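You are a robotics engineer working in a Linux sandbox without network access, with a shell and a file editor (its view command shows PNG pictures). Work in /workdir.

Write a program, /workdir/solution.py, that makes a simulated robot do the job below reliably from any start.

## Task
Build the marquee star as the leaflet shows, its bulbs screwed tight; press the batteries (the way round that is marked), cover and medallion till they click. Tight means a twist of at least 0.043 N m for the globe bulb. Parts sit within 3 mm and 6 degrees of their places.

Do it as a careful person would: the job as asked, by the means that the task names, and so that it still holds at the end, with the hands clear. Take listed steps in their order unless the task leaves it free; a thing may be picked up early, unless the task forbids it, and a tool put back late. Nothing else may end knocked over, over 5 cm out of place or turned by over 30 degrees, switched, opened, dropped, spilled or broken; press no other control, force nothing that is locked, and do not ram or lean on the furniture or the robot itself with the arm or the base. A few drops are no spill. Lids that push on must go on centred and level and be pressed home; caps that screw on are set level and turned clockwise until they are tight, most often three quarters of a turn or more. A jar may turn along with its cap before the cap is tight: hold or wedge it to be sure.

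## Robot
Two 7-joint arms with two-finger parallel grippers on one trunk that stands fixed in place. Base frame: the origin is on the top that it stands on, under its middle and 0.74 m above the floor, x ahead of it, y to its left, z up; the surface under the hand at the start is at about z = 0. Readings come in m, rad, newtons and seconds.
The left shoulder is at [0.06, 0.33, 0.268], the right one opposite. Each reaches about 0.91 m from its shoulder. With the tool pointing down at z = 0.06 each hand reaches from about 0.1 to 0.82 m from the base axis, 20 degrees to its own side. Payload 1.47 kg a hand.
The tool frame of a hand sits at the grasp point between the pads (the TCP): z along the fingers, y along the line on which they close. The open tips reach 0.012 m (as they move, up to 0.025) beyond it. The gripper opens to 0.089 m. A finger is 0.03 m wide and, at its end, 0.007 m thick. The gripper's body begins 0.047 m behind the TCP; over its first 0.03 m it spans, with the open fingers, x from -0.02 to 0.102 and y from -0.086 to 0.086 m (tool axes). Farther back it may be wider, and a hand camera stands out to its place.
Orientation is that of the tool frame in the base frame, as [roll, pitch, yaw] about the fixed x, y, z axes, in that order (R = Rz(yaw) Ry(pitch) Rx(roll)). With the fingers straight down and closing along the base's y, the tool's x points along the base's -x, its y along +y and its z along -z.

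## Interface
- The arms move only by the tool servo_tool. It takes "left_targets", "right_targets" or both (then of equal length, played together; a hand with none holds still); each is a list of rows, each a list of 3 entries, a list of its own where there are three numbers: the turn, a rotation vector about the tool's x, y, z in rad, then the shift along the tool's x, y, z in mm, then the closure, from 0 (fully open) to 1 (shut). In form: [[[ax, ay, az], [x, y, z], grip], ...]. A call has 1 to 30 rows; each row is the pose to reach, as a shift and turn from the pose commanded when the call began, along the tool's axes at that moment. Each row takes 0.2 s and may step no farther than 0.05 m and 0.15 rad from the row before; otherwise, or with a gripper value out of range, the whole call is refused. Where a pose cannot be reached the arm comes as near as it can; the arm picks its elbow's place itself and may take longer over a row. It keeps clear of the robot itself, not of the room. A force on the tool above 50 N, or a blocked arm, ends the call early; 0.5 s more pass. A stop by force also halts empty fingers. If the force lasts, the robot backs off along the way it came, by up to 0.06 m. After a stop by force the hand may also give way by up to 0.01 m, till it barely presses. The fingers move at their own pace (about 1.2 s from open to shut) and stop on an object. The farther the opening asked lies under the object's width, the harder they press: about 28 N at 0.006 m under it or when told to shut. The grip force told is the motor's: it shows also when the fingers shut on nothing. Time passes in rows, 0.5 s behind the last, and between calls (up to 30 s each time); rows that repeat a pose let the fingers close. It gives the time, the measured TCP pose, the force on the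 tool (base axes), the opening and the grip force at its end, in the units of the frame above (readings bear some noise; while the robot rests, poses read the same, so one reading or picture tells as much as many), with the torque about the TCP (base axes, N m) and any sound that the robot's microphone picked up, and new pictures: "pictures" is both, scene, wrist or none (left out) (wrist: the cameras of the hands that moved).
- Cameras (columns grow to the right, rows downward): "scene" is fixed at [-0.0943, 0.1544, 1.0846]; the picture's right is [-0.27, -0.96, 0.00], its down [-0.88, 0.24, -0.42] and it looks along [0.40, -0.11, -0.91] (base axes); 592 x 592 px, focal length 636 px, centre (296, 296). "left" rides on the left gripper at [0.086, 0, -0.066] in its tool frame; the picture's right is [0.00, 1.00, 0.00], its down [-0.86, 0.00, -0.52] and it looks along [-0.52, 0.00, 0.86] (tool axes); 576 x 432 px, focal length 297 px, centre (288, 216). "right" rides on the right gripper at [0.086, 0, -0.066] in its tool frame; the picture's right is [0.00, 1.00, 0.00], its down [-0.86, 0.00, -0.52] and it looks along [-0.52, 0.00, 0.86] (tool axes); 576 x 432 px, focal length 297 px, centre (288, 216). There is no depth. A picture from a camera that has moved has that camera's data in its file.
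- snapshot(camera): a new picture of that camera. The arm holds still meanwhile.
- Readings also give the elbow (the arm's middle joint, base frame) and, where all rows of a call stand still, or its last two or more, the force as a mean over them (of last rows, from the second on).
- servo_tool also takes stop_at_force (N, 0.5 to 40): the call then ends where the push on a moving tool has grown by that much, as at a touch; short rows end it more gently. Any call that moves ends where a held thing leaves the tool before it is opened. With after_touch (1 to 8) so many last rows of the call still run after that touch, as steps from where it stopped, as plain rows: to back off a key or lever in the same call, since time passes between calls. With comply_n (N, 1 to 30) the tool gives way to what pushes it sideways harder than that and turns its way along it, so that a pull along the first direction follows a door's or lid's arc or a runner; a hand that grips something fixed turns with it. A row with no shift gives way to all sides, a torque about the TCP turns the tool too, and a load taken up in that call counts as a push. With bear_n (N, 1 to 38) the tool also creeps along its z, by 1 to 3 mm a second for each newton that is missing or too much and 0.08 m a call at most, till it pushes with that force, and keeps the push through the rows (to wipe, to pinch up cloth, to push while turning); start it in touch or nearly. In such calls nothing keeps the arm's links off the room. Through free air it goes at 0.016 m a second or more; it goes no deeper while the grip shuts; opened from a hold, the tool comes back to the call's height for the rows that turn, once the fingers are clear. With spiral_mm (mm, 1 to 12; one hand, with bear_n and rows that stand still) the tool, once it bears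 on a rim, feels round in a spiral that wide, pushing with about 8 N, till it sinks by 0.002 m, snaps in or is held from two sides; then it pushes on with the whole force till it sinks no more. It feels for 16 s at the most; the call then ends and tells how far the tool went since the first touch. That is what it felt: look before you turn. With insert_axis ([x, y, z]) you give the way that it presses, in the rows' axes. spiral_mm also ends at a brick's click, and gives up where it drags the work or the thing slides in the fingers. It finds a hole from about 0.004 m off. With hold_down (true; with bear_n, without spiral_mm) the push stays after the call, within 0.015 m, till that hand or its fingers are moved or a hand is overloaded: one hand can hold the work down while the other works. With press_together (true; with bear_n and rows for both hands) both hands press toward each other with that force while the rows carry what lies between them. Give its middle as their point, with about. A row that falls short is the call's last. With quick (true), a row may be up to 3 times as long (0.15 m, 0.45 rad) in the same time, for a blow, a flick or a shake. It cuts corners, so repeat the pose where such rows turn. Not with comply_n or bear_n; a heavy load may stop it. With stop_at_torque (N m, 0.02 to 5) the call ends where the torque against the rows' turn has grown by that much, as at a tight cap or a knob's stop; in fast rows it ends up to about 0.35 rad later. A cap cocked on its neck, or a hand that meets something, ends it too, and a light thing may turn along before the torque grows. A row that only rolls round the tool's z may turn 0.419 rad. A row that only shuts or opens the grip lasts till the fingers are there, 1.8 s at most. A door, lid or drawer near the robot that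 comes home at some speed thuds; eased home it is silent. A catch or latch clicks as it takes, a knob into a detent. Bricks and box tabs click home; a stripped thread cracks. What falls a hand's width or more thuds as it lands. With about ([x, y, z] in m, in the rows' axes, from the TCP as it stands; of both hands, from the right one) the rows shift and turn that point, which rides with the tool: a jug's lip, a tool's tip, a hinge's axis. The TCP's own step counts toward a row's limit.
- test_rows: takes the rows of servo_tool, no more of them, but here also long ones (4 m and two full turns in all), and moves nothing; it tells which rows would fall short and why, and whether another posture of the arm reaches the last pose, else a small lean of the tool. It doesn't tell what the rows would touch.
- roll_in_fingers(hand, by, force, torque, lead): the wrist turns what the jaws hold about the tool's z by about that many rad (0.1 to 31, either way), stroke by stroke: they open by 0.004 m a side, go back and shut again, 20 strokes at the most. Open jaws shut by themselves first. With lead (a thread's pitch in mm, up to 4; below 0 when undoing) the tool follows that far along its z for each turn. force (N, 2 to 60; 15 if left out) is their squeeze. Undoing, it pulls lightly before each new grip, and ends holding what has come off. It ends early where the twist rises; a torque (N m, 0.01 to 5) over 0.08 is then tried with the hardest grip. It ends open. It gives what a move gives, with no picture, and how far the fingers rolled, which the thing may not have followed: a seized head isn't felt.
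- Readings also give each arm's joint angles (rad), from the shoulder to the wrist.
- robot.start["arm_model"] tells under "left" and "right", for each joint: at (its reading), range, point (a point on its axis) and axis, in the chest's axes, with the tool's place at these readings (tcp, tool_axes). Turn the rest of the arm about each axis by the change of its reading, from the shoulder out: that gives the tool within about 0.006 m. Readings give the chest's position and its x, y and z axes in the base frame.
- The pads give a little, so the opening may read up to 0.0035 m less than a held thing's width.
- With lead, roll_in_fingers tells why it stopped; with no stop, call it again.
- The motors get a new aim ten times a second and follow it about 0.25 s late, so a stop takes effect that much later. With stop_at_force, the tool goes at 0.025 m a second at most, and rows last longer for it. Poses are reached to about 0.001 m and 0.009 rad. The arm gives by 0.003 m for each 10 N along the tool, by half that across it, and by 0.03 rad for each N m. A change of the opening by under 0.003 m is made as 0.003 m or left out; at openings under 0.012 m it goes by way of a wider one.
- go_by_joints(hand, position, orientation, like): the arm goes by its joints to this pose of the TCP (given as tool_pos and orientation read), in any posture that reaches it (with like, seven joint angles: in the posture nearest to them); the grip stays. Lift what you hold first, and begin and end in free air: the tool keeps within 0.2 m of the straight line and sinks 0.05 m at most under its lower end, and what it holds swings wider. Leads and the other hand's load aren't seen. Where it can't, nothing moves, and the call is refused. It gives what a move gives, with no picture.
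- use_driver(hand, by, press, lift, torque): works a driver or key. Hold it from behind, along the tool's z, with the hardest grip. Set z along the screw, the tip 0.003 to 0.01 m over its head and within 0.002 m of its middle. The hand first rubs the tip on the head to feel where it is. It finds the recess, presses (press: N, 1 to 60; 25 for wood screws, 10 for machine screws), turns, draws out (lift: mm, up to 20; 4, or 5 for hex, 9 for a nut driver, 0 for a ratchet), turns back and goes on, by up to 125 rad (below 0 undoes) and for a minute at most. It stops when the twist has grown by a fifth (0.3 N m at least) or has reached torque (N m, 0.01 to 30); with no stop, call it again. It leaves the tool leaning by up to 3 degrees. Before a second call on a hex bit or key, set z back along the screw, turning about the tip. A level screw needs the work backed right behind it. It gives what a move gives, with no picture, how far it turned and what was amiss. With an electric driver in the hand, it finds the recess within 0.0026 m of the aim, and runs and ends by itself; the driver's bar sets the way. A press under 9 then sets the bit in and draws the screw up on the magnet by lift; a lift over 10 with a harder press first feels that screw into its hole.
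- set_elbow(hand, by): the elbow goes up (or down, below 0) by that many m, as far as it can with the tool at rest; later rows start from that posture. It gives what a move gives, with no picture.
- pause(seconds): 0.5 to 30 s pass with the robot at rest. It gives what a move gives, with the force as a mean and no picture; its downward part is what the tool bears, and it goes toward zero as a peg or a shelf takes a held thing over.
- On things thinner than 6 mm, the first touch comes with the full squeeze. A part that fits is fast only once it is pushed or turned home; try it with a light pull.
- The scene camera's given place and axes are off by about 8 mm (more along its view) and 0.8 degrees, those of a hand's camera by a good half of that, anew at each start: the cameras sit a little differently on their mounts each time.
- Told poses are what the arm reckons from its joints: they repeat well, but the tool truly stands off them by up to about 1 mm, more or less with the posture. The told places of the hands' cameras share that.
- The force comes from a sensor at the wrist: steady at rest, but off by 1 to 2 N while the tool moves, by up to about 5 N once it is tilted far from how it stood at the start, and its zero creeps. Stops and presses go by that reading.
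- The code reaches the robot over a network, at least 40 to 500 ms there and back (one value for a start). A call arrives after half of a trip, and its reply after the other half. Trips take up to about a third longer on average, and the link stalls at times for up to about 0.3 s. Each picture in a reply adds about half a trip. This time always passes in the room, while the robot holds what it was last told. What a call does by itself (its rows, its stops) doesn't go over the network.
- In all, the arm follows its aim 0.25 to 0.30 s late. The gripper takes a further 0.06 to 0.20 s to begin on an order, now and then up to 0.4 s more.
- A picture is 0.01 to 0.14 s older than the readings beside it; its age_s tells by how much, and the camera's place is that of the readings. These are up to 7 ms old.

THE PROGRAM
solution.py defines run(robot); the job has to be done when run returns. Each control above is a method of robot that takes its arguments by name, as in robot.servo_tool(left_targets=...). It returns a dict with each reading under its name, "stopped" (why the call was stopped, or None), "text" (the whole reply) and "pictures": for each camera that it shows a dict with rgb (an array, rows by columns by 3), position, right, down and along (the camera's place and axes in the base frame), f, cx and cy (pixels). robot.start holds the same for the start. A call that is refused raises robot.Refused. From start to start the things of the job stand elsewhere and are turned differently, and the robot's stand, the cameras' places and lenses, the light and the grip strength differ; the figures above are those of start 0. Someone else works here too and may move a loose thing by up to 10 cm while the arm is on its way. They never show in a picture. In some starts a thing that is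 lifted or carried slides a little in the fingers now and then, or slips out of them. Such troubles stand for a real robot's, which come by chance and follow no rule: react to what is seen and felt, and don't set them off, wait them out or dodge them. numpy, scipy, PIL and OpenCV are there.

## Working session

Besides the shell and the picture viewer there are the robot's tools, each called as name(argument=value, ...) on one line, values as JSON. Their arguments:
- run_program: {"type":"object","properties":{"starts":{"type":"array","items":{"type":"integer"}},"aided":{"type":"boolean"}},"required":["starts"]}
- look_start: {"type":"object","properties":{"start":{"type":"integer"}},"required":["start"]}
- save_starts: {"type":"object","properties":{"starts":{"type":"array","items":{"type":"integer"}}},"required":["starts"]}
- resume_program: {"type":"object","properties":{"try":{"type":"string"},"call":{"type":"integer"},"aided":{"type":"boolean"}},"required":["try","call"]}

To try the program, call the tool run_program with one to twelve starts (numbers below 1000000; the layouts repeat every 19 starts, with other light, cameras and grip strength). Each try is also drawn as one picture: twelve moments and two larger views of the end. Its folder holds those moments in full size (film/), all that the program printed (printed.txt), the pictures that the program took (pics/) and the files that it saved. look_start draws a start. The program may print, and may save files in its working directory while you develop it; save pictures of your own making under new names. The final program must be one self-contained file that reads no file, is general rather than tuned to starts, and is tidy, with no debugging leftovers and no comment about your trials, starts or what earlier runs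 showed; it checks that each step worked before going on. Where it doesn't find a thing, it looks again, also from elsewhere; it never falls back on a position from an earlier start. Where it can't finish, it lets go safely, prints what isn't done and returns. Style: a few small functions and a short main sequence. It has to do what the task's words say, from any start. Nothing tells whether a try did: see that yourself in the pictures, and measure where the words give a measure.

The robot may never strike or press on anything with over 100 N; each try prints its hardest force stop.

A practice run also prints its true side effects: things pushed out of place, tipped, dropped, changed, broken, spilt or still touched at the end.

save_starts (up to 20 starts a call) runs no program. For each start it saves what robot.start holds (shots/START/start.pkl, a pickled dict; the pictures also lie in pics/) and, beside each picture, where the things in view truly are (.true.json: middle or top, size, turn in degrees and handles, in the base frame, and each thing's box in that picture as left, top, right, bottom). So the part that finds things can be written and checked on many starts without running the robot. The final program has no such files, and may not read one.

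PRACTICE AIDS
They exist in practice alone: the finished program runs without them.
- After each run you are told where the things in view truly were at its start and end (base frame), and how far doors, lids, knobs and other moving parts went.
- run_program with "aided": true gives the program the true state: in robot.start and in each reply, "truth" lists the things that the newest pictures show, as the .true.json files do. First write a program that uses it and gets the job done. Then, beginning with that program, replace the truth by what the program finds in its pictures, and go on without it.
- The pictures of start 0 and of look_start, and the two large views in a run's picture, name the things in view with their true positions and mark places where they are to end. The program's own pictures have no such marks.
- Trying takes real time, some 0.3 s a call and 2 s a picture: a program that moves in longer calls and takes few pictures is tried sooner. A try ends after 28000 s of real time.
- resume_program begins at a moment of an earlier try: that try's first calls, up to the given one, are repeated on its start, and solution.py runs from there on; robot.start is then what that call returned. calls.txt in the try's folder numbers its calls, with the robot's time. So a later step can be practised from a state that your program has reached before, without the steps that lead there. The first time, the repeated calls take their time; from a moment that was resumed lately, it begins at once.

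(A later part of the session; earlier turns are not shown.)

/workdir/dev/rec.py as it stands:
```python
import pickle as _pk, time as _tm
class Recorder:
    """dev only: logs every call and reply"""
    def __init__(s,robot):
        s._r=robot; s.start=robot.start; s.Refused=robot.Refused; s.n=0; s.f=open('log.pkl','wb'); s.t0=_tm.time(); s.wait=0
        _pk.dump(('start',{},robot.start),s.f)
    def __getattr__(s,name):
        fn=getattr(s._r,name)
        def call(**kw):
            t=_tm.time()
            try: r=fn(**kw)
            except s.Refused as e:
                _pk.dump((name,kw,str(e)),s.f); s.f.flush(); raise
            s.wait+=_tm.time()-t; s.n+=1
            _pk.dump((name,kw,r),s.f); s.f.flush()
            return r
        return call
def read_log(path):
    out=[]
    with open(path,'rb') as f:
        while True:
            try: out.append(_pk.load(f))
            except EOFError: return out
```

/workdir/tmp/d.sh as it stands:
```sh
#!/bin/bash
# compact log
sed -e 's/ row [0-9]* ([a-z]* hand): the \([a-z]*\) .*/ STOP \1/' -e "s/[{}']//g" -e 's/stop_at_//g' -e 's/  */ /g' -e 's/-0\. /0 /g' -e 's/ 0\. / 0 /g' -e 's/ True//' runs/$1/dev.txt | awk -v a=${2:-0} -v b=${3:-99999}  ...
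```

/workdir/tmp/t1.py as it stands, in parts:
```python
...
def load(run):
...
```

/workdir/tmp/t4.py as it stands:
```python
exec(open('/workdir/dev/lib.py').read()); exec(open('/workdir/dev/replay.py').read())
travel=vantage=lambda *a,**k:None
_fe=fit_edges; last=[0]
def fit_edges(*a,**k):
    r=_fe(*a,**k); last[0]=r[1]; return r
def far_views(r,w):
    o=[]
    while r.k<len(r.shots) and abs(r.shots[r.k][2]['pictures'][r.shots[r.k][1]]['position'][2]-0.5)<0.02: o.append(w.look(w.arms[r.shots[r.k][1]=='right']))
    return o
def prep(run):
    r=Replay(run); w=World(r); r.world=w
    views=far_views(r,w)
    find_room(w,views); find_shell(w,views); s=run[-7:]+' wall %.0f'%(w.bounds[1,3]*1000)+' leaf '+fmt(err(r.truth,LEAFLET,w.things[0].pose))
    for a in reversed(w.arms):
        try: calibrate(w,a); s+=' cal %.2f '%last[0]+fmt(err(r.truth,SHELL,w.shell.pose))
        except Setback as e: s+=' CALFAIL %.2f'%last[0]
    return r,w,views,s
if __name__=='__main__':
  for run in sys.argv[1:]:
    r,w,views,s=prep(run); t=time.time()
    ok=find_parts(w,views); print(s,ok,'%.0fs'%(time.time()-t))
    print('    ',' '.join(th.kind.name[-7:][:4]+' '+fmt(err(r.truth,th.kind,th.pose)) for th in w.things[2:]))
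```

```bash
cd /workdir && bash tmp/d.sh 015_start11 985 1090 | cut -c1-140 | head -60; echo ...;  bash tmp/d.sh 015_start11 1670 1770 | cut -c1-140 | head -30
```

```text
985 1510 parts leaflet 500 256 0; shell 303 226 0; holder 332 -56 0; battery rest 138 14 0; medallion 230 -175 0; bulb 472 -82 20
985 1510 == fit_bulb
985 1510 == stand_bulb
985 1510 choose bulb [472.3 -81.6 20. ] (right, tilt 30) 3.1s
988 1539 see bulb sup 0.96 [ 472.2 -81.8 19.2 -180. 68.7 -96.7] moved 1.2 err 1/-0/136/2
988 1539 choose bulb [472.2 -81.8 19.2] (right, tilt 30) 3.6s
993 1548 see bulb sup 0.93 [ 472.2 -82.4 19. -180. 67.6 -96.6] moved 0.8 err 1/-1/136/1
994 1550 gripped w 38.8
1002 1558 hold bulb sup 0.91 change [-0.3 -0.9 0.9 -0.2 0.5 0.1] err 2/-0/0/-0
1002 1558 see holder sup 1.00 [332.6 -55.8 0 0. 0 89.7] moved 0.9 err 1/-1/180
1005 1562 hold bulb sup 0.89 change [ 0.6 0.8 -0.1 0.2 -0.5 -0.2] err 1/0/0/-1
1005 1562 see holder sup 0.95 [332.2 -55.9 0 0. 0 89.9] moved 0.4 err 1/-1/180
1007 1567 r force: 3 z 57.4 w 38.8 F -1.0 0.2 0.7 Tz 0.07 q7 -0.51 STOP force
1007 1567 lower: over seat -0.1 off [ 0.1 -0.1 -0.1 0.2 0 0.2] aim-pose [ 0.2 0 -0.3 -0.1 0 0.1]
1009 1570 choose bulb [ 302.2 -122.4 45.9] (right, tilt 0) 1.0s
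1013 1574 see bulb sup 0.99 [ 302.3 -122.3 45.5 180. 0 0 ] moved 31.4 err 1/-1/0/0
1013 1574 choose bulb [ 302.3 -122.3 45.5] (right, tilt 0) 1.0s
1018 1580 see bulb sup 0.82 [ 302.2 -122.3 45.7 180. 0 0 ] moved 0.3 err 1/-0/0/0
1019 1582 gripped w 39.1
1024 1589 hold bulb sup 0.89 change [-0.5 0.4 -0.3 -1.2 1.4 0 ] err 1/-1/0/1
1024 1589 see shell sup 0.84 [300.1 227.4 0 0. 0 -0.3] moved 3.1 err 1/0/-0
1027 1593 hold bulb sup 0.92 change [ 0 0. -0.1 0.5 1.2 0 ] err 1/-1/0/0
1027 1593 see shell sup 0.71 [300.1 227.3 0 0. 0 -0.4] moved 0.0 err 1/0/-0
1029 1598 r force: 3 z 82.2 w 39.1 F -1.1 0.1 0.9 Tz 0.02 q7 1.24 STOP force
1029 1598 lower: over seat -0.5 off [ 0.2 0 -0.5 0.5 -0.3 0 ] aim-pose [ 0.3 0.3 0.9 0.3 -0.1 0.1]
...
1687 2510 r servo_tool z 90.0 w 50.9 F -1.1 0.5 0.5 Tz 0.01 q7 3.06 STOP arm
1687 2510 SETBACK in fit_bulb : the right hand did not get there: stopped in STOP arm
1687 2510 == clear_hands
1688 2513 == survey
1733 2569 parts leaflet 500 256 0; shell 303 225 0; holder 332 -56 0; battery rest 137 14 0; medallion 230 -176 0; bulb 321 296 59
1733 2569 == fit_bulb
1733 2569 == stand_bulb
1733 2569 choose bulb [321. 296. 59.1] (left, tilt 36) 2.2s
1739 2599 see bulb sup 0.96 [321.5 295.7 60.1 180. 6.2 149.3] moved 76.5 err 1/-1/0/6
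1739 2599 choose bulb [321.5 295.7 60.1] (right, tilt 6) 0.5s
1753 2623 see bulb sup 0.93 [321.4 295.3 60.6 180. 5.8 157.2] moved 4.2 err 1/-0/0/6
1753 2623 choose bulb [321.4 295.3 60.6] (right, tilt 6) 0.4s
1759 2629 see bulb sup 0.76 [321.3 295.2 60.7 180. 5.9 158.8] moved 0.8 err 1/-0/0/6
1760 2630 gripped w 39.1
1766 2642 hold bulb sup 0.86 change [-1.2 -0.1 3. 4.3 -5. 0 ] err 1/-0/128/-9
1766 2642 see holder False sup 0.22 [331.9 -56.2 0 0. 0 90. ] moved 0.0 err 1/-1/180
1767 2642 hold bulb sup 0.85 change [ 0 0.1 0 -0.1 0 0 ] err 1/-0/129/-9
1767 2642 see holder False sup 0.22 [331.9 -56.2 0 0. 0 90. ] moved 0.0 err 1/-1/180
```

```bash
cd /workdir && cat tmp/c.py tmp/pv.py tmp/t8.py; ls runs/015_start11 | grep -v jpg; ls shots
```

```text
import sys,numpy as np
exec(open('/workdir/dev/rec.py').read())
np.set_printoptions(precision=2,suppress=True,linewidth=200)
L=read_log('/workdir/runs/%s/log.pkl'%sys.argv[1]); n=0
a,b=int(sys.argv[2]),int(sys.argv[3])
for name,kw,r in L[1:]:
    if not isinstance(r,str): n+=1
    if a<=n<=b:
        if isinstance(r,str): print('REF',kw.get('hand'),np.round(kw.get('position',0),3),np.round(kw.get('like',0),2)); continue
        if name in('snapshot','test_rows'): continue
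        h=kw.get('hand') or ('left' if 'left_targets' in kw else 'right'); t=kw.get(h+'_targets')
        std=('time','left_','right_','chest','right joints','left joints')
        print(n,h[0],name[:5],(len(t),np.r_[t[-1][0],t[-1][1],t[-1][2]].round(2).tolist()) if t else '',(np.array(r[h+'_tool_pos'])*1000).round().astype(int).tolist(),'w',r[h+'_gripper_width'],'q',np.round(r[h+'_joint angles'],2).tolist(),*[l[:200] for l in r['text'].split('\n') if not l.startswith(std)])
# helper: calibrated views at given calls
exec(open('/workdir/tmp/t4.py').read().split("if __name__")[0])
import os
class Run:
    def __init__(s,run):
        s.run='/workdir/runs/'+run; s.L=read_log(s.run+'/log.pkl'); s.shots={}; s.states={}; n=0; state=s.L[0][2]
        for name,kw,r in s.L[1:]:
            if isinstance(r,str): continue
            n+=1
            if 'left_tool_pos' in r: state=r
            s.states[n]=state
            if name=='snapshot': s.shots[n]=(state,kw['camera'],r)
        f=s.run+'/cal.pkl'
        if not os.path.exists(f):
            r,w,views,_=prep(s.run); pickle.dump(([a.mount for a in w.arms],w.table,w.bounds,w.covered,w.things[0].pose,w.shell.pose),open(f,'wb'))
        mounts,table,bounds,covered,leaf,shell=pickle.load(open(f,'rb'))
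        class R: start=s.L[0][2]
        s.w=w=World(R); w.table,w.bounds,w.covered=table,bounds,covered; w.shell=Thing(SHELL,shell); w.things=[Thing(LEAFLET,leaf),w.shell]
        for a,m in zip(w.arms,mounts): a.mount=m; a.doubt=0.001
    def view(s,n):
        state,cam,r=s.shots[n]
        for a in s.w.arms: a.read(state); a.aim=a.pose
        a=s.w.arms[cam=='right']; v=s.w.mask(View(r['pictures'][cam],a)); v.truth=r.get('truth',[]); return v
def true_of(v,name): return [t for t in v.truth if t['name']==NAMES[name]]
exec(open('/workdir/tmp/t4.py').read().split("if __name__")[0])
for run in sys.argv[1:]:
    r,w,views,s=prep(run); views+=far_views(r,w)
    ok=find_parts(w,views)
    o=[]
    for th in w.things:
        t=time.time(); k=th.kind
        if k not in SEATS: continue
        seats=w.shell.pose@open_seats(w.shell,k,{BATTERY:1,COVER:2,FACE:5,BULB:12,MEDALLION:20}[k])
        if k is BULB and slant(th.pose)>.4: seats=w.all(HOLDER)[0].pose@combine(STANDS,turn(z=around(12)))
        c=choose(w,th,seats); tag=''
        if c is None: c=choose(w,th,free_spots(w,th,turn(y=(1.97,1.6)) if k is BULB else np.eye(4))); tag='ASIDE'
        if c is None: c=choose(w,th,free_spots(w,th,as_it_is(th))); tag='ASIS'
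        o.append('%s %s%s'%(k.name[:4],tag,c and c[0].name[0]+'%.0f'%np.degrees(slant(c[1]))))
    print(s,ok,', '.join(o))
calls.txt
dev.txt
film
film.png
log.pkl
pics
printed.txt
solution.py
0
1
10
11
12
13
14
15
16
17
18
2
3
4
5
6
7
8
9
```

```bash
cd /workdir && python tmp/c.py 015_start11 1028 1075 | cut -c1-200; echo; python tmp/c.py 015_start11 1675 1690 | cut -c1-330
```

```text
1028 r servo (1, [-0.0, -0.02, -0.0, 0.75, -0.27, 4.21, 1.0]) [243, 270, 98] w 0.0391 q [1.25, 0.66, 0.02, 1.5, 0.05, 0.98, 1.24]
1029 r servo (15, [-0.0, 0.0, 0.0, 1.07, 0.43, 21.97, 1.0]) [243, 270, 82] w 0.0391 q [1.25, 0.68, 0.02, 1.51, 0.05, 0.95, 1.24] stopped in row 13 (right hand): the force on the tool changed by as muc
1030 r servo (7, [0.05, 0.02, 0.98, -0.03, 1.08, -0.02, 1.0]) [243, 270, 82] w 0.0391 q [1.4, 0.66, -0.17, 1.57, 0.17, 0.88, 2.15]
1031 r servo (1, [0.0, 0.0, 0.0, 0.0, -0.0, -0.0, 0.42]) [243, 269, 80] w 0.0517 q [1.4, 0.66, -0.17, 1.57, 0.17, 0.88, 2.15]
1032 r servo (1, [-0.02, 0.05, -0.0, -1.37, 0.06, -1.74, 0.42]) [243, 270, 82] w 0.0517 q [1.42, 0.7, -0.18, 1.49, 0.14, 0.97, 2.18]
1033 r servo (8, [-0.0, 0.0, 0.0, -0.0, 0.0, -0.0, 0.42]) [243, 270, 82] w 0.0517 q [1.42, 0.7, -0.18, 1.49, 0.14, 0.97, 2.18]
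1034 r servo (1, [-0.0, 0.0, 0.0, -0.0, 0.0, -0.0, 1.0]) [242, 270, 82] w 0.0384 q [1.42, 0.7, -0.18, 1.49, 0.14, 0.97, 2.18]
1035 r servo (1, [0.0, -0.0, 0.14, -0.0, 0.0, -0.0, 1.0]) [243, 271, 82] w 0.0384 q [1.44, 0.7, -0.21, 1.49, 0.16, 0.97, 2.31]
1036 r servo (1, [0.0, 0.0, 0.0, 0.0, -0.0, 0.0, 0.42]) [243, 271, 81] w 0.0509 q [1.44, 0.7, -0.21, 1.49, 0.16, 0.97, 2.31]
1037 r servo (1, [0.0, 0.0, 0.0, 0.19, 0.96, -1.0, 0.42]) [242, 270, 82] w 0.0509 q [1.44, 0.7, -0.21, 1.5, 0.16, 0.97, 2.31]
1038 r servo (8, [-0.0, -0.0, -0.0, -0.0, 0.0, 0.0, 0.42]) [242, 270, 82] w 0.0509 q [1.44, 0.7, -0.21, 1.5, 0.16, 0.97, 2.31]
1039 r servo (1, [0.0, 0.0, -0.0, -0.0, 0.0, 0.0, 1.0]) [242, 269, 83] w 0.0384 q [1.44, 0.69, -0.21, 1.5, 0.16, 0.96, 2.31]
1040 r servo (1, [0.0, -0.0, 0.14, -0.0, 0.0, 0.0, 1.0]) [242, 269, 83] w 0.0384 q [1.46, 0.7, -0.23, 1.5, 0.18, 0.97, 2.44]
1041 r servo (1, [0.0, -0.0, -0.0, 0.0, 0.0, 0.0, 0.42]) [242, 270, 82] w 0.0509 q [1.46, 0.7, -0.23, 1.5, 0.18, 0.97, 2.44]
1042 r servo (1, [-0.0, -0.0, 0.0, -0.37, -0.55, -1.2, 0.42]) [243, 270, 83] w 0.0509 q [1.45, 0.7, -0.23, 1.49, 0.18, 0.97, 2.44]
1043 r servo (8, [-0.0, 0.0, -0.0, 0.0, 0.0, 0.0, 0.42]) [243, 270, 83] w 0.0509 q [1.45, 0.7, -0.23, 1.49, 0.18, 0.97, 2.44]
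1044 r servo (1, [0.0, 0.0, -0.0, 0.0, 0.0, 0.0, 1.0]) [242, 270, 83] w 0.0384 q [1.45, 0.7, -0.23, 1.49, 0.18, 0.97, 2.44]
1045 r servo (1, [0.0, -0.0, 0.14, 0.0, -0.0, 0.0, 1.0]) [242, 270, 83] w 0.0384 q [1.48, 0.7, -0.26, 1.49, 0.2, 0.97, 2.57]
1046 r servo (1, [-0.0, -0.0, 0.0, 0.0, 0.0, 0.0, 0.42]) [242, 270, 82] w 0.0509 q [1.47, 0.7, -0.26, 1.49, 0.2, 0.97, 2.57]
1047 r servo (1, [0.0, 0.0, 0.0, 0.28, 0.04, -1.2, 0.42]) [242, 270, 83] w 0.0509 q [1.48, 0.7, -0.26, 1.49, 0.2, 0.97, 2.57]
1048 r servo (8, [-0.0, 0.0, -0.0, 0.0, 0.0, 0.0, 0.42]) [242, 270, 83] w 0.0509 q [1.48, 0.7, -0.26, 1.49, 0.2, 0.97, 2.57]
1049 r servo (1, [-0.0, 0.0, -0.0, -0.0, 0.0, 0.0, 1.0]) [242, 270, 83] w 0.0384 q [1.48, 0.7, -0.26, 1.49, 0.2, 0.97, 2.57]
1050 r servo (1, [0.0, -0.0, 0.14, 0.0, 0.0, 0.0, 1.0]) [242, 270, 83] w 0.0384 q [1.49, 0.7, -0.28, 1.49, 0.22, 0.98, 2.7]
1051 r servo (1, [0.0, 0.0, 0.0, 0.0, 0.0, 0.0, 0.42]) [242, 270, 82] w 0.0509 q [1.49, 0.71, -0.28, 1.49, 0.22, 0.98, 2.69]
1052 r servo (1, [0.0, 0.0, -0.0, 0.08, 0.09, -1.1, 0.42]) [242, 270, 83] w 0.0509 q [1.49, 0.7, -0.28, 1.49, 0.22, 0.98, 2.7]
1053 r servo (8, [0.0, 0.0, 0.0, 0.0, 0.0, 0.0, 0.42]) [242, 270, 83] w 0.0509 q [1.49, 0.7, -0.28, 1.49, 0.22, 0.98, 2.7]
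1054 r servo (1, [0.0, 0.0, 0.0, 0.0, 0.0, 0.0, 1.0]) [242, 270, 83] w 0.0384 q [1.49, 0.7, -0.28, 1.49, 0.22, 0.98, 2.7]
1055 r servo (1, [0.0, -0.0, 0.14, 0.0, 0.0, 0.0, 1.0]) [242, 270, 83] w 0.0384 q [1.51, 0.71, -0.31, 1.49, 0.24, 0.98, 2.82]
1056 r servo (1, [-0.0, -0.0, -0.0, -0.0, 0.0, 0.0, 0.42]) [242, 270, 82] w 0.0509 q [1.51, 0.71, -0.31, 1.49, 0.24, 0.98, 2.82]
1057 r servo (1, [-0.0, -0.0, -0.0, -0.03, -0.11, -1.2, 0.42]) [242, 270, 83] w 0.0509 q [1.51, 0.71, -0.31, 1.49, 0.24, 0.98, 2.82]
1058 r servo (8, [-0.0, -0.0, 0.0, 0.0, -0.0, -0.0, 0.42]) [242, 270, 83] w 0.0509 q [1.51, 0.71, -0.31, 1.49, 0.24, 0.98, 2.82]
1059 r servo (1, [-0.0, -0.0, 0.0, 0.0, -0.0, -0.0, 1.0]) [242, 270, 83] w 0.0384 q [1.51, 0.71, -0.31, 1.49, 0.24, 0.98, 2.82]
1060 r servo (1, [0.0, -0.0, 0.14, 0.0, -0.0, -0.0, 1.0]) [242, 270, 83] w 0.0384 q [1.53, 0.71, -0.34, 1.49, 0.26, 0.98, 2.95]
1061 r servo (1, [0.0, -0.0, 0.0, 0.0, 0.0, 0.0, 0.42]) [242, 270, 82] w 0.0509 q [1.53, 0.71, -0.33, 1.49, 0.26, 0.98, 2.95]
1062 r servo (1, [-0.0, 0.0, 0.0, -0.07, 0.21, -1.2, 0.42]) [242, 270, 83] w 0.0509 q [1.53, 0.71, -0.34, 1.49, 0.26, 0.98, 2.95]
1063 r servo (8, [-0.0, -0.0, -0.2, 0.0, 0.0, 0.0, 0.42]) [242, 270, 83] w 0.0509 q [1.5, 0.7, -0.3, 1.49, 0.23, 0.98, 2.77]
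1064 r servo (1, [-0.0, 0.0, -0.0, 0.0, -0.0, 0.0, 1.0]) [242, 270, 84] w 0.0395 q [1.5, 0.7, -0.3, 1.49, 0.23, 0.98, 2.77]
1065 r servo (1, [0.0, -0.0, 0.14, 0.0, 0.0, 0.0, 1.0]) [242, 270, 84] w 0.0395 q [1.52, 0.71, -0.32, 1.49, 0.25, 0.98, 2.9]
1066 r servo (1, [0.0, 0.0, 0.0, -0.0, 0.0, 0.0, 0.42]) [242, 270, 82] w 0.0509 q [1.52, 0.71, -0.32, 1.49, 0.25, 0.98, 2.9]
1067 r servo (1, [-0.0, -0.0, 0.0, 0.04, 0.29, -1.2, 0.42]) [242, 271, 84] w 0.0509 q [1.52, 0.71, -0.32, 1.49, 0.25, 0.98, 2.9]
1068 r servo (8, [0.0, -0.0, -0.1, 0.0, 0.0, -0.0, 0.42]) [242, 271, 84] w 0.0509 q [1.51, 0.71, -0.3, 1.49, 0.23, 0.98, 2.81]
1069 r servo (1, [0.0, -0.0, -0.0, 0.0, 0.0, -0.0, 1.0]) [242, 270, 84] w 0.0391 q [1.51, 0.71, -0.3, 1.49, 0.23, 0.98, 2.81]
1070 r servo (1, [0.0, -0.0, 0.14, 0.0, 0.0, -0.0, 1.0]) [242, 270, 84] w 0.0391 q [1.52, 0.71, -0.33, 1.48, 0.25, 0.99, 2.94]
1071 r servo (1, [-0.0, -0.0, -0.0, 0.0, 0.0, 0.0, 0.42]) [242, 270, 83] w 0.0521 q [1.52, 0.71, -0.33, 1.48, 0.26, 0.99, 2.94]
1072 r servo (1, [-0.0, -0.0, 0.0, 0.06, -0.13, -1.2, 0.42]) [242, 270, 84] w 0.0521 q [1.52, 0.71, -0.33, 1.48, 0.25, 0.99, 2.94]
1073 r servo (8, [0.0, 0.0, -0.1, 0.0, 0.0, 0.0, 0.42]) [242, 270, 84] w 0.0521 q [1.51, 0.7, -0.31, 1.49, 0.24, 0.98, 2.85]
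1074 r servo (1, [0.0, -0.0, 0.0, 0.0, 0.0, 0.0, 1.0]) [242, 270, 84] w 0.0395 q [1.51, 0.7, -0.31, 1.49, 0.24, 0.98, 2.85]
1075 r servo (1, [0.0, -0.0, 0.14, 0.0, -0.0, 0.0, 1.0]) [242, 270, 84] w 0.0395 q [1.53, 0.71, -0.33, 1.49, 0.26, 0.98, 2.97]

1675 r servo (1, [0.0, -0.0, 0.14, 0.0, 0.0, 0.0, 1.0]) [242, 271, 89] w 0.0391 q [2.01, 1.06, -1.15, 1.43, 0.98, 1.28, 3.06] right hand out of reach, approached as far as the arm can: row 1 (row 1: the arm would meet the robot's body; short by 0.0 m and 0.14 rad) stops so far: 1
1676 r servo (1, [-0.0, -0.0, -0.0, 0.0, 0.0, 0.0, 0.42]) [242, 271, 89] w 0.0509 q [2.01, 1.06, -1.15, 1.43, 0.98, 1.28, 3.06] stops so far: 1
1677 r servo (1, [0.0, 0.0, 0.0, 0.69, -0.09, -0.1, 0.42]) [242, 270, 89] w 0.0509 q [2.01, 1.06, -1.15, 1.44, 0.98, 1.28, 3.06] stops so far: 1
1678 r servo (8, [0.0, -0.0, -0.0, 0.0, -0.0, 0.0, 0.42]) [242, 270, 89] w 0.0509 q [2.01, 1.06, -1.15, 1.43, 0.98, 1.28, 3.06] stops so far: 1
1679 r servo (1, [0.0, -0.0, -0.0, -0.0, 0.0, 0.0, 1.0]) [242, 270, 89] w 0.0391 q [2.01, 1.06, -1.15, 1.43, 0.98, 1.28, 3.06] stops so far: 1
1680 r servo (1, [0.0, -0.0, 0.14, 0.0, -0.0, 0.0, 1.0]) [242, 270, 89] w 0.0391 q [2.01, 1.06, -1.15, 1.43, 0.98, 1.28, 3.06] right hand out of reach, approached as far as the arm can: row 1 (row 1: the arm would meet the robot's body; short by 0.0 m and 0.14 rad) stops so far: 1
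1681 r servo (1, [-0.0, -0.0, -0.0, 0.0, 0.0, 0.0, 0.42]) [242, 270, 89] w 0.0509 q [2.01, 1.06, -1.15, 1.43, 0.98, 1.28, 3.06] stops so far: 1
1682 r servo (1, [0.0, 0.0, 0.0, -0.51, -0.11, -0.1, 0.42]) [242, 270, 89] w 0.0509 q [2.01, 1.06, -1.15, 1.43, 0.98, 1.28, 3.06] stops so far: 1
1683 r servo (8, [0.0, -0.0, -0.0, 0.0, -0.0, 0.0, 0.42]) [242, 270, 89] w 0.0509 q [2.01, 1.06, -1.15, 1.43, 0.98, 1.28, 3.06] stops so far: 1
1684 r servo (1, [0.0, -0.0, -0.0, -0.0, -0.0, 0.0, 1.0]) [242, 270, 89] w 0.0391 q [2.0, 1.06, -1.14, 1.42, 0.98, 1.29, 3.06] stops so far: 1
1685 r servo (1, [0.0, -0.0, 0.14, -0.0, -0.0, 0.0, 1.0]) [242, 270, 89] w 0.0391 q [2.0, 1.06, -1.14, 1.42, 0.98, 1.29, 3.06] right hand out of reach, approached as far as the arm can: row 1 (row 1: the arm would meet the robot's body; short by 0.0 m and 0.14 rad) stops so far: 1
1686 r servo (1, [-0.0, 0.0, -0.0, -0.0, -0.0, 0.0, 0.42]) [243, 270, 90] w 0.0509 q [2.0, 1.06, -1.14, 1.42, 0.98, 1.29, 3.06] stops so far: 1
1687 r servo (1, [0.0, -0.0, -0.0, 0.56, 0.68, 0.6, 0.42]) [243, 270, 90] w 0.0509 q [2.0, 1.06, -1.14, 1.42, 0.98, 1.29, 3.06] stops so far: 2 stopped in row 1 (right hand): the arm was blocked (arm near the robot's body); the commanded pose is now the measured one
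1688 r servo (16, [-0.0, -0.0, 0.0, 0.36, 0.11, -80.0, 0.42]) [243, 270, 170] w 0.0509 q [2.02, 1.07, -1.35, 1.32, 1.03, 1.51, 3.06] stops so far: 2
1689 r go_by  [489, 179, 388] w 0.0509 q [1.23, 0.53, -0.65, 1.06, 0.51, 1.35, 2.78] stops so far: 2
1690 r go_by  [510, -113, 822] w 0.0509 q [0.54, 0.01, -0.09, 0.78, 0.0, 1.22, 2.5] stops so far: 2
```

```bash
cd /workdir && bash tmp/d.sh 015_start13 725 920 | grep -v "^[0-9 ]* [lr] bear" | cut -c1-130 | head -70
```

```text
725 1267 MOUNTED bulb
727 1270 == fit_bulb
727 1270 == stand_bulb
727 1270 choose bulb [ -10.9 -108.9 18.3] None 0.3s
727 1270 == inspect
735 1283 see bulb sup 0.96 [ -11.2 -108.7 18.3 180. 68.6 49.3] moved 0.3 err 1/-1/179/2
735 1283 choose bulb [ -11.2 -108.7 18.3] None 0.3s
735 1283 == shift_one
735 1283 choose bulb [ -11.2 -108.7 18.3] (right, tilt 30) 0.8s
745 1301 see bulb sup 0.95 [ -11.1 -109.3 19. 180. 68.1 49.3] moved 1.0 err 1/-1/179/1
745 1301 choose bulb [ -11.1 -109.3 19. ] (right, tilt 30) 0.9s
751 1309 see bulb sup 0.91 [ -11. -109.5 18.9 180. 67.3 48.8] moved 0.5 err 1/-1/179/0
752 1311 gripped w 38.1
761 1331 r force: 3 z 32.9 w 38.1 F 0.6 -0.1 0.2 Tz 0.0 q7 2.25 STOP force
761 1331 lower: over seat -1.0 off [-0.4 0 -1. -0.2 0.2 -0.1] aim-pose [-0.3 -0.6 -0.3 0 0.2 0.1]
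763 1335 choose bulb [ 329.6 -270. 19. ] None 1.6s
763 1335 == shift_one
763 1335 choose bulb [ 329.6 -270. 19. ] (left, tilt 0) 0.9s
770 1350 see bulb sup 0.99 [ 326. -261.6 18.5 180. 79.7 -92.3] moved 10.2 err 1/-0/137/4
770 1350 choose bulb [ 326. -261.6 18.5] (left, tilt 0) 0.9s
776 1360 see bulb sup 0.90 [ 325.9 -261.5 18.4 -180. 70. -90.1] moved 5.2 err 1/-2/139/-6
777 1363 gripped w 38.5
784 1377 l force: 3 z 33.9 w 38.5 F 1.1 0.4 1.0 Tz -0.01 q7 2.54 STOP force
784 1377 lower: over seat -1.1 off [ 0.1 -0.6 -1.1 -0.1 -0.2 -0.1] aim-pose [-0.4 -0.4 -0.2 -0.1 -0.2 -0.2]
786 1380 choose bulb [420.1 119.4 18.9] (right, tilt 30) 3.7s
793 1396 see bulb sup 0.98 [417.5 115.3 18.7 180. 76.1 -50. ] moved 7.3 err 0/-1/116/0
793 1396 choose bulb [417.5 115.3 18.7] (right, tilt 36) 2.3s
796 1400 see bulb sup 0.97 [417.7 115.3 18.5 180. 76.8 -49.8] moved 0.5 err 1/-1/116/1
796 1400 choose bulb [417.7 115.3 18.5] (right, tilt 36) 1.6s
801 1408 see bulb sup 0.97 [417.6 115.5 18.3 180. 76.4 -49.9] moved 0.3 err 0/-1/116/0
802 1411 gripped w 39.2
809 1420 hold bulb sup 0.94 change [-1.7 0.4 1.6 -0.1 0.9 0.1] err 3/-0/0/-0
809 1420 see holder sup 1.00 [333.1 -57. 0 0. 0 89.8] moved 0.4 err 2/-1/180
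812 1427 hold bulb sup 0.84 change [ 0.5 -0.4 -0.2 0.2 -0.8 -0.1] err 3/0/0/-1
812 1427 see holder sup 0.81 [332.9 -57.1 0 0. 0 89.9] moved 0.3 err 2/-1/180
814 1435 r force: 3 z 57.5 w 39.2 F 0.5 0.0 0.3 Tz -0.04 q7 -0.47 STOP force
814 1435 lower: over seat -0.2 off [-0.2 0.3 -0.2 -0.1 0.2 0.1] aim-pose [-0.5 0.2 -0.2 0.1 0.1 -0.1]
816 1438 choose bulb [ 302.5 -123.2 45.8] None 2.3s
816 1438 == inspect
824 1456 see bulb sup 1.00 [ 301.3 -121.7 45.1 180. 2.6 127.4] moved 90.4 err 1/-1/0/3
824 1456 choose bulb [ 301.3 -121.7 45.1] None 2.3s
824 1456 == shift_one
824 1456 choose bulb [ 301.3 -121.7 45.1] None 0.5s
824 1456 choose bulb [ 301.3 -121.7 45.1] (right, tilt 3) 0.4s
832 1474 see bulb sup 1.00 [ 301.9 -121.6 45. -180. 1.7 113. ] moved 7.6 err 1/-1/0/2
832 1474 choose bulb [ 301.9 -121.6 45. ] (right, tilt 2) 0.3s
837 1480 see bulb sup 0.75 [ 301.8 -121.6 45.3 180. 1.8 117.1] moved 2.2 err 1/-1/0/2
838 1482 gripped w 39.2
844 1495 r force: 3 z 53.0 w 39.2 F 0.5 -0.2 0.2 Tz 0.0 q7 -1.42 STOP force
844 1495 lower: over seat -1.4 off [ 0.3 0.1 -1.4 0 0 -0.2] aim-pose [-0.2 0.4 -0.1 0 0.2 -0.1]
846 1498 choose bulb [ 360.3 -239.9 39.5] None 2.1s
846 1498 == shift_one
846 1498 choose bulb [ 360.3 -239.9 39.5] None 0.5s
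846 1498 choose bulb [ 360.3 -239.9 39.5] (right, tilt 3) 0.3s
850 1507 see bulb sup 0.90 [ 360.5 -239.4 39. 180. 66.8 -104.6] moved 77.4 err 9/5/0/67
850 1507 choose bulb [ 360.5 -239.4 39. ] (right, tilt 30) 3.3s
853 1518 see bulb sup 0.67 [ 360.5 -239.4 38.9 180. 66.9 -169.5] moved 34.0 err 10/5/0/67
853 1518 choose bulb [ 360.5 -239.4 38.9] (left, tilt 30) 3.0s
861 1536 see bulb sup 0.67 [ 360. -238.8 38.5 180. 67.2 -56.8] moved 59.0 err 9/5/0/67
861 1536 choose bulb [ 360. -238.8 38.5] (right, tilt 30) 2.8s
868 1549 see bulb sup 0.67 [ 360.4 -239.5 38.8 180. 66.4 175.2] moved 67.0 err 10/5/0/66
868 1549 choose bulb [ 360.4 -239.5 38.8] (left, tilt 30) 2.6s
875 1563 see bulb sup 0.67 [ 359.8 -238.9 38.5 180. 66.3 -14.8] moved 89.0 err 9/4/0/66
875 1563 choose bulb [ 359.8 -238.9 38.5] (right, tilt 30) 3.1s
882 1577 see bulb sup 0.67 [ 360.1 -239.7 38.7 180. 67.2 165.7] moved 94.0 err 9/5/0/67
882 1577 choose bulb [ 360.1 -239.7 38.7] (left, tilt 30) 3.1s
889 1592 see bulb sup 0.67 [ 359.9 -239.1 38.7 180. 67. -11.9] moved 93.0 err 9/5/0/67
889 1592 choose bulb [ 359.9 -239.1 38.7] (right, tilt 30) 3.4s
896 1607 see bulb sup 0.67 [ 360. -239.3 38.9 180. 67.4 120.9] moved 69.5 err 10/5/0/67
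896 1607 choose bulb [ 360. -239.3 38.9] (right, tilt 30) 2.9s
```

```bash
cd /workdir && bash tmp/d.sh 015_start15 715 830 | grep -v "^[0-9 ]* [lr] bear" | cut -c1-130 | head -48
```

```text
717 1378 see bulb sup 0.97 [421.3 121.1 18.5 180. 68.6 49.4] moved 3.0 err 1/-1/-158/2
717 1378 choose bulb [421.3 121.1 18.5] (left, tilt 30) 2.5s
723 1390 see bulb sup 0.99 [421.4 121. 18.4 180. 68.2 49.9] moved 0.4 err 1/-1/-157/1
724 1393 gripped w 39.1
730 1403 hold bulb sup 0.93 change [ 1.6 -0.9 -0.5 -0.2 0.6 0.2] err 1/-1/0/-1
730 1403 see holder False sup 0.00 [325.9 -49.8 0 0. 0 100.2] moved 0.0 err 1/-1/-180
731 1403 hold bulb sup 0.93 change [0 -0.1 0 0. 0.2 0 ] err 1/-1/0/-0
731 1403 see holder False sup 0.00 [325.9 -49.8 0 0. 0 100.2] moved 0.0 err 1/-1/-180
735 1409 hold bulb sup 0.95 change [0 0.3 -0.3 -0.2 -1.5 0.2] err 1/0/-169/1
735 1409 see holder sup 0.98 [325.6 -50.4 0 0. 0 100.5] moved 0.7 err 1/-1/-180
739 1415 hold bulb sup 0.91 change [ 0.2 0.3 0.7 0.3 0.9 -0.2] err 1/-1/0/1
739 1415 see holder False sup 0.00 [325.6 -50.4 0 0. 0 100.5] moved 0.0 err 1/-1/-180
742 1421 hold bulb sup 0.91 change [-0.1 -0.2 0.1 0 0.7 0 ] err 1/-1/0/-0
742 1421 see holder False sup 0.00 [325.6 -50.4 0 0. 0 100.5] moved 0.0 err 1/-1/-180
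744 1427 l force: 3 z 67.7 w 39.1 F 0.3 0.4 0.6 Tz 0.01 q7 0.65 STOP force
744 1427 lower: over seat 9.6 off [-0.2 0.3 9.6 -0.1 -0.1 0 ] aim-pose [-0.2 -0.2 -0.1 -0.1 0.1 -0.2]
749 1432 hold bulb sup 0.93 change [ 0.1 -0.4 -0.4 -0.1 -0.1 0.1] err 1/-0/0/-2
749 1432 see holder False sup 0.00 [325.6 -50.4 0 0. 0 100.5] moved 0.0 err 1/-1/179
750 1432 hold bulb sup 0.93 change [0 0 0 0. 0 -0.] err 1/-0/0/-2
750 1432 see holder False sup 0.00 [325.6 -50.4 0 0. 0 100.5] moved 0.0 err 1/-1/179
754 1441 hold bulb sup 0.96 change [ 0.1 -0.1 0.5 -0.1 -1.4 0 ] err 1/0/-169/1
754 1441 see holder sup 0.99 [325.1 -50.1 0 0. 0 100.7] moved 0.5 err 1/-1/180
758 1446 hold bulb sup 0.92 change [ 0.2 0.1 0.2 0.1 1.8 0 ] err 1/-1/0/1
758 1446 see holder False sup 0.00 [325.1 -50.1 0 0. 0 100.7] moved 0.0 err 1/-1/180
761 1452 hold bulb sup 0.94 change [-0.6 0.2 -0.2 0 1.3 0 ] err 1/-0/0/-1
761 1452 see holder False sup 0.00 [325.1 -50.1 0 0. 0 100.7] moved 0.0 err 1/-1/180
763 1456 l force: 3 z 67.5 w 39.1 F 1.1 0.9 0.8 Tz -0.02 q7 0.65 STOP force
763 1456 lower: over seat 9.8 off [ 0.4 -0.5 9.8 0.1 -0.2 0.2] aim-pose [ 0.3 -0.2 -0.1 -0.1 -0.2 0.2]
768 1461 hold bulb sup 0.92 change [ 0.7 -0.1 -0.5 0 -2.2 0 ] err 1/-0/0/-2
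768 1461 see holder False sup 0.00 [325.1 -50.1 0 0. 0 100.7] moved 0.0 err 1/-1/180
769 1461 hold bulb sup 0.93 change [0 0 0 0. 0 -0.] err 1/-0/0/-2
769 1461 see holder False sup 0.00 [325.1 -50.1 0 0. 0 100.7] moved 0.0 err 1/-1/180
773 1467 hold bulb sup 0.93 change [-0.3 -0.1 0.9 0 -1.1 0 ] err 1/-0/-169/1
773 1467 see holder sup 0.97 [325.3 -50.7 0 0. 0 100.7] moved 0.6 err 0/-1/180
777 1472 hold bulb sup 0.94 change [ 0.1 0.4 -0.3 0.3 1.6 -0.2] err 1/-1/0/0
777 1472 see holder False sup 0.00 [325.3 -50.7 0 0. 0 100.7] moved 0.0 err 0/-1/180
780 1478 hold bulb sup 0.92 change [ 0.2 0 -0.3 0.2 -0.4 -0.1] err 1/-1/0/-2
780 1478 see holder False sup 0.00 [325.3 -50.7 0 0. 0 100.7] moved 0.0 err 0/-1/180
782 1482 l force: 3 z 67.5 w 39.1 F 0.6 0.5 0.6 Tz -0.01 q7 0.67 STOP force
782 1482 lower: over seat 9.3 off [ 0.3 0 9.3 -0.1 0.3 0.3] aim-pose [ 0.2 -0.3 0 0.1 0.1 0.2]
787 1487 hold bulb sup 0.94 change [-0.5 0 -0.1 -0.3 0 0.2] err 1/-1/0/-2
787 1487 see holder False sup 0.00 [325.3 -50.7 0 0. 0 100.7] moved 0.0 err 0/-1/180
788 1487 hold bulb sup 0.94 change [ 0 0. 0 0 0 0.] err 1/-1/0/-2
788 1487 see holder False sup 0.00 [325.3 -50.7 0 0. 0 100.7] moved 0.0 err 0/-1/180
792 1493 hold bulb sup 0.93 change [ 0.2 -0.2 -0.6 -0.1 -1. 0.1] err 1/0/-169/1
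792 1493 see holder sup 0.99 [325.2 -50.7 0 0. 0 100.8] moved 0.2 err 0/-1/180
796 1499 hold bulb sup 0.91 change [ 0 0.3 0.7 0.2 1.1 -0.2] err 1/-0/0/0
796 1499 see holder False sup 0.00 [325.2 -50.7 0 0. 0 100.8] moved 0.0 err 0/-1/180
```

```bash
cd /workdir && cat tmp/t4.py; python - <<'E'
import json,glob,numpy as np
for s in range(19):
    f=sorted(glob.glob('/workdir/shots/%d/pics/*scene.true.json'%s))[0]
    d=json.load(open(f))
    T=d if isinstance(d,list) else d.get('things',d)
    if s==0: print(T[0])
    print(s,'; '.join('%s %d %d %d'%(t['name'][:4],*[1000*x for x in t.get('middle',t.get('top'))[:2]],t.get('turn',t.get('turn_deg',0)) or 0) for t in T if 'leaf' not in t['name']))
E
```

```text
exec(open('/workdir/dev/lib.py').read()); exec(open('/workdir/dev/replay.py').read())
travel=vantage=lambda *a,**k:None
_fe=fit_edges; last=[0]
def fit_edges(*a,**k):
    r=_fe(*a,**k); last[0]=r[1]; return r
def far_views(r,w):
    o=[]
    while r.k<len(r.shots) and abs(r.shots[r.k][2]['pictures'][r.shots[r.k][1]]['position'][2]-0.5)<0.02: o.append(w.look(w.arms[r.shots[r.k][1]=='right']))
    return o
def prep(run):
    r=Replay(run); w=World(r); r.world=w
    views=far_views(r,w)
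    find_room(w,views); find_shell(w,views); s=run[-7:]+' wall %.0f'%(w.bounds[1,3]*1000)+' leaf '+fmt(err(r.truth,LEAFLET,w.things[0].pose))
    for a in reversed(w.arms):
        try: calibrate(w,a); s+=' cal %.2f '%last[0]+fmt(err(r.truth,SHELL,w.shell.pose))
        except Setback as e: s+=' CALFAIL %.2f'%last[0]
    return r,w,views,s
if __name__=='__main__':
  for run in sys.argv[1:]:
    r,w,views,s=prep(run); t=time.time()
    ok=find_parts(w,views); print(s,ok,'%.0fs'%(time.time()-t))
    print('    ',' '.join(th.kind.name[-7:][:4]+' '+fmt(err(r.truth,th.kind,th.pose)) for th in w.things[2:]))
{'name': 'star shell', 'centre': [0.345, 0.17, 0.021], 'size': [0.257, 0.244, 0.042], 'yaw': -90.0, 'tilt': 0, 'foot_top_z': [0.0, 0.042], 'box': [141, 269, 282, 412]}Traceback (most recent call last):
  File "<stdin>", line 7, in <module>
  File "<stdin>", line 7, in <genexpr>
TypeError: 'NoneType' object is not subscriptable
```

View /workdir/runs/015_start13/film.png

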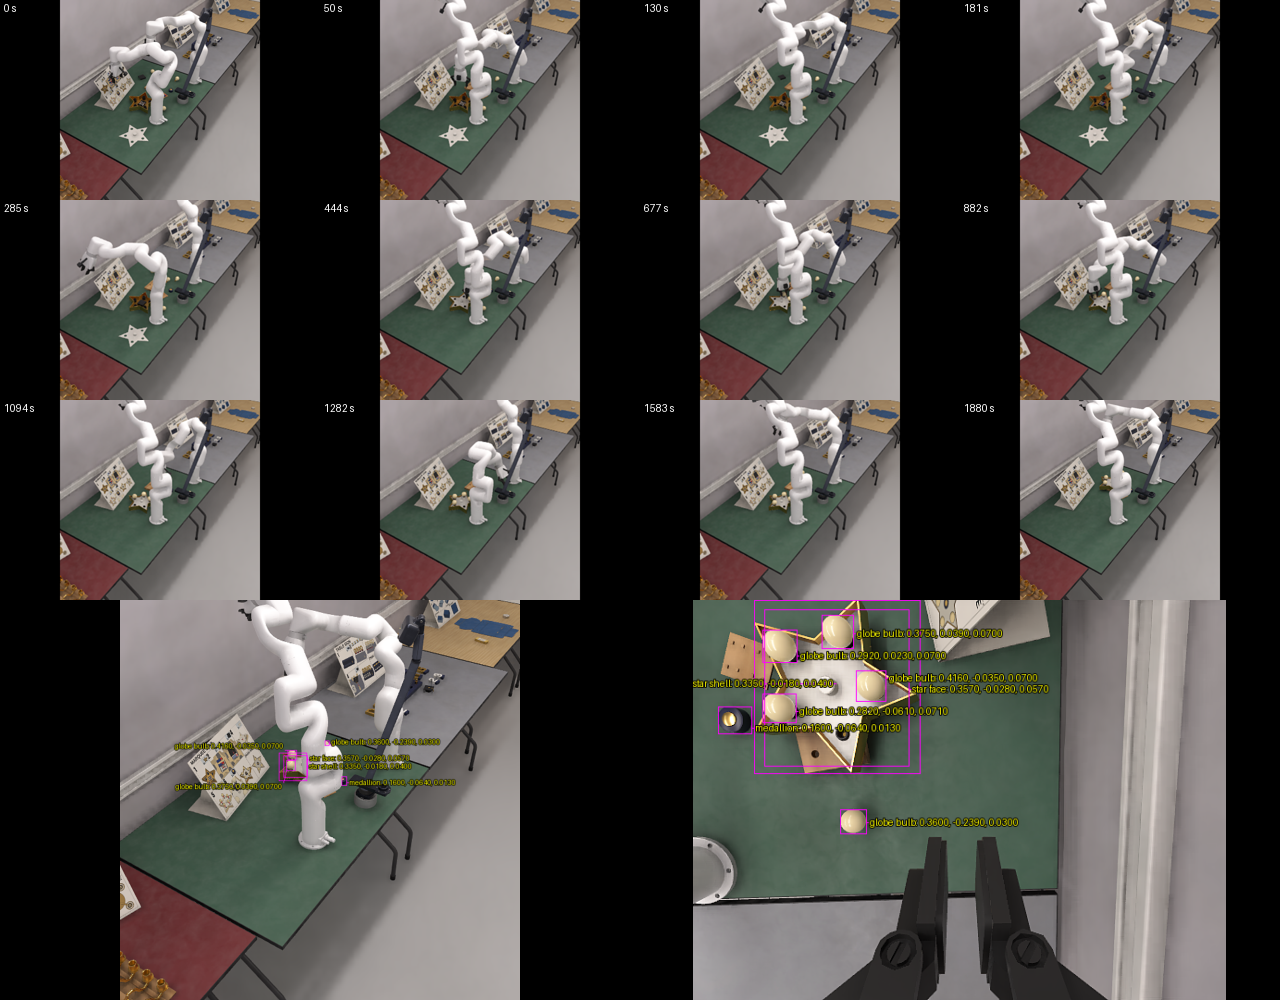

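```bash
cd /workdir && python - <<'E'
import json,glob,numpy as np
for s in range(19):
    f=sorted(glob.glob('/workdir/shots/%d/pics/*scene.true.json'%s))[0]
    d=json.load(open(f))
    T=d if isinstance(d,list) else d.get('things',d)
    sh=[t for t in T if t['name']=='star shell']
    o=''
    if sh:
        t=sh[0]; y=np.radians(t['yaw']+90); c=np.array(t['centre'][:2])-0.0129*np.array([np.cos(y),np.sin(y)])
        S=c+0.072*np.c_[np.cos(y+np.arange(5)*2*np.pi/5),np.sin(y+np.arange(5)*2*np.pi/5)]
        o='shell %s yaw %.0f d=%s'%((c*1000).round(),np.degrees(y),np.sort(np.linalg.norm(S-(0.06,0.33),axis=1)*1000).round()[:3])
    print(s,o,'|',' '.join('%s %d,%d%s'%(t['name'].split()[-1][:4],*[1000*x for x in t['centre'][:2]],'^' if t['name']=='globe bulb' and t['centre'][2]>0.03 else '') for t in T if t['name'].split()[-1][:4] in('bulb','batt','cove','meda','hold','face')))
E
```

```text
0 shell [332. 170.] yaw 0 d=[244. 294. 308.] | face 335,465 batt 171,-27 batt 215,-43 cove 249,-186 bulb 477,-290 bulb 108,-165 bulb 290,-367 bulb 381,25 bulb 175,-326 meda 597,-133 hold 382,-105
1 shell [ 283. -151.] yaw -1 d=[468. 481. 547.] | face 213,129 batt 218,-355 batt 264,-353 cove 207,-472 bulb 498,-330 bulb 214,-641 bulb 522,-465 bulb 412,-372^ bulb 517,-410 meda 324,-552 hold 382,-405
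2 shell [294. 238.] yaw 99 d=[182. 224. 255.] | face 233,551 batt 178,24 batt 223,31 cove 204,-95 bulb 211,-189 bulb 27,133 bulb 322,-278 bulb 445,-110 bulb 83,-183 meda 98,-110 hold 332,-55
3 shell [508.  84.] yaw 13 d=[440. 487. 501.] | face 826,-15 batt 271,76 batt 268,30 cove 148,173 bulb 31,118 bulb 324,187 bulb 192,1 bulb 441,-111 bulb 279,-214 meda 188,-239 hold 182,-74
4 shell [198. 148.] yaw 267 d=[157. 212. 222.] | face 314,448 batt 146,-45 batt 191,-53 cove 144,-162 bulb 375,48 bulb 495,-269 bulb 167,-283 bulb 245,-76 bulb 406,-338 meda 19,-184 hold 332,-155
5 shell [295. 232.] yaw -15 d=[194. 208. 276.] | face 260,598 batt 176,-24 batt 214,2 cove 57,195 bulb 337,-308 bulb 431,-124 bulb 456,-205 bulb 192,-236 bulb 108,-124 meda 87,-9 hold 332,-55
6 shell [335. 161.] yaw 0 d=[251. 303. 314.] | face 291,487 batt 163,-42 batt 209,-46 cove 155,156 bulb 352,-273 bulb 145,46 bulb 491,-168 bulb 497,22 bulb 139,-154 meda 531,-99 hold 382,-105
7 shell [344. 240.] yaw 3 d=[229. 265. 303.] | face 236,533 batt 242,55 batt 288,51 cove 98,56 bulb 137,185 bulb 242,-72 bulb 294,-228 bulb 537,-46 bulb 98,-74 meda 382,-272 hold 382,-55
8 shell [340. 176.] yaw 1 d=[248. 298. 313.] | face 314,512 batt 169,-40 batt 207,-66 cove 124,-181 bulb 563,-82 bulb 445,3 bulb 450,-136 bulb 315,-301 meda 107,160 hold 369,-103
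9 shell [327.  67.] yaw 4 d=[305. 344. 375.] | face 333,393 batt 230,-173 batt 276,-180 cove 515,-226 bulb 352,-139^ bulb 303,-275 bulb 452,-109 meda 456,-356 hold 382,-205
10 shell [301. 177.] yaw 0 d=[214. 268. 277.] | face 388,489 batt 218,-45 batt 264,-47 cove 247,-240 bulb 305,-22 bulb 91,-98 bulb 110,46 bulb 502,-170 bulb 373,-219 meda 236,-127 hold 382,-105
11 shell [301. 228.] yaw 4 d=[191. 238. 261.] | face 216,535 batt 116,22 batt 160,8 cove 52,-123 bulb 119,111 bulb 440,12 bulb 225,-125 bulb 330,-257 bulb 144,-209 meda 230,-175 hold 332,-55
12 shell [332. 151.] yaw 2 d=[254. 311. 312.] | face 298,502 batt 98,36 batt 142,48 cove 457,-294 bulb 115,204 bulb 225,-328 bulb 225,-224 bulb 234,-160 bulb 132,-137 meda 101,-204 hold 382,-105
13 shell [275. 238.] yaw 3 d=[163. 210. 235.] | face 118,561 batt 169,41 cove 512,-98 bulb 267,-183 bulb 82,204 bulb 464,-234 bulb 200,-243 meda 160,-64 hold 332,-55
14 shell [344. 206.] yaw 2 d=[240. 283. 309.] | face 393,531 batt 231,-5 batt 276,-13 cove 60,111 bulb 529,-147 bulb 55,-89 bulb 166,136 bulb 444,2 bulb 327,-260 meda 228,-270 hold 375,-86
15 shell [282. 220.] yaw 0 d=[177. 224. 248.] | face 269,524 batt 163,33 batt 207,19 cove 92,199 bulb 273,-274 bulb 252,-91 bulb 243,51 bulb 414,5 bulb 418,-123 meda 169,-227 hold 326,-50
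16 shell [320. 261.] yaw 265 d=[208. 223. 290.] | face 216,591 batt 218,-34 batt 263,-43 cove 110,35 bulb 459,20 bulb 135,-222 bulb 424,-215 bulb 131,-97 bulb 625,5 meda 296,-174 hold 368,-27
17 shell [360. 170.] yaw 0 d=[269. 315. 335.] | face 356,475 batt 209,-18 batt 254,-31 cove 262,-145 bulb 194,128 bulb 97,-56 bulb 358,-241 bulb 81,-179 bulb 545,-80 meda 348,-335 hold 382,-105
18 shell [358. 125.] yaw -1 d=[290. 343. 349.] | face 328,472 batt 145,-98 batt 191,-101 bulb 472,-242 bulb 168,118 bulb 250,-214 bulb 476,-47 bulb 75,-147 meda 376,-296 hold 382,-155
```

```bash
cd /workdir && ls runs/015_start13/film; python - <<'E'
import cv2,glob,numpy as np
fs=sorted(glob.glob('/workdir/runs/015_start13/film/*'))
ims=[cv2.imread(f) for f in fs]; print([i.shape for i in ims if i is not None])
a=[cv2.resize(ims[k],(600,600)) for k in (9,11)]
cv2.imwrite('/workdir/tmp/m.png',np.hstack(a))
import pickle
s=pickle.load(open('/workdir/shots/0/start.pkl','rb'))
for n in ('left','right'): print(n,np.round(s['arm_model'][n]['axis'],2).tolist(),np.round(s['arm_model'][n]['at'],2),np.round(s['arm_model'][n]['range'],2).tolist())
E
```

```text
00_0s.png
01_50s.png
02_130s.png
03_181s.png
04_285s.png
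05_444s.png
06_677s.png
07_882s.png
08_1094s.png
09_1282s.png
10_1583s.png
11_1880s.png
[(400, 640, 3), (400, 640, 3), (400, 640, 3), (400, 640, 3), (400, 640, 3), (400, 640, 3), (400, 640, 3), (400, 640, 3), (400, 640, 3), (400, 640, 3), (400, 640, 3), (400, 640, 3)]
left [[0.0, 0.0, -1.0], [0.96, 0.29, 0.0], [0.13, -0.41, -0.9], [0.49, 0.82, -0.31], [-0.75, 0.57, 0.32], [0.61, 0.8, -0.0], [0.0, 0.0, 1.0]] [ 1.27 -0.45 -0.78  2.25 -0.33  1.24 -2.49] [[-3.05, 3.05], [-2.02, 2.06], [-3.05, 3.05], [-0.05, 3.16], [-3.05, 3.05], [-1.66, 3.11], [-3.05, 3.05]]
right [[0.0, 0.0, 1.0], [-0.89, 0.45, 0.0], [-0.26, -0.5, 0.82], [-0.46, 0.81, 0.36], [0.79, 0.56, -0.25], [-0.57, 0.82, -0.0], [-0.0, -0.0, -1.0]] [ 1.1  -0.6  -0.68  2.33 -0.38  1.32 -2.53] [[-3.05, 3.05], [-2.02, 2.06], [-3.05, 3.05], [-0.05, 3.16], [-3.05, 3.05], [-1.66, 3.11], [-3.05, 3.05]]
```

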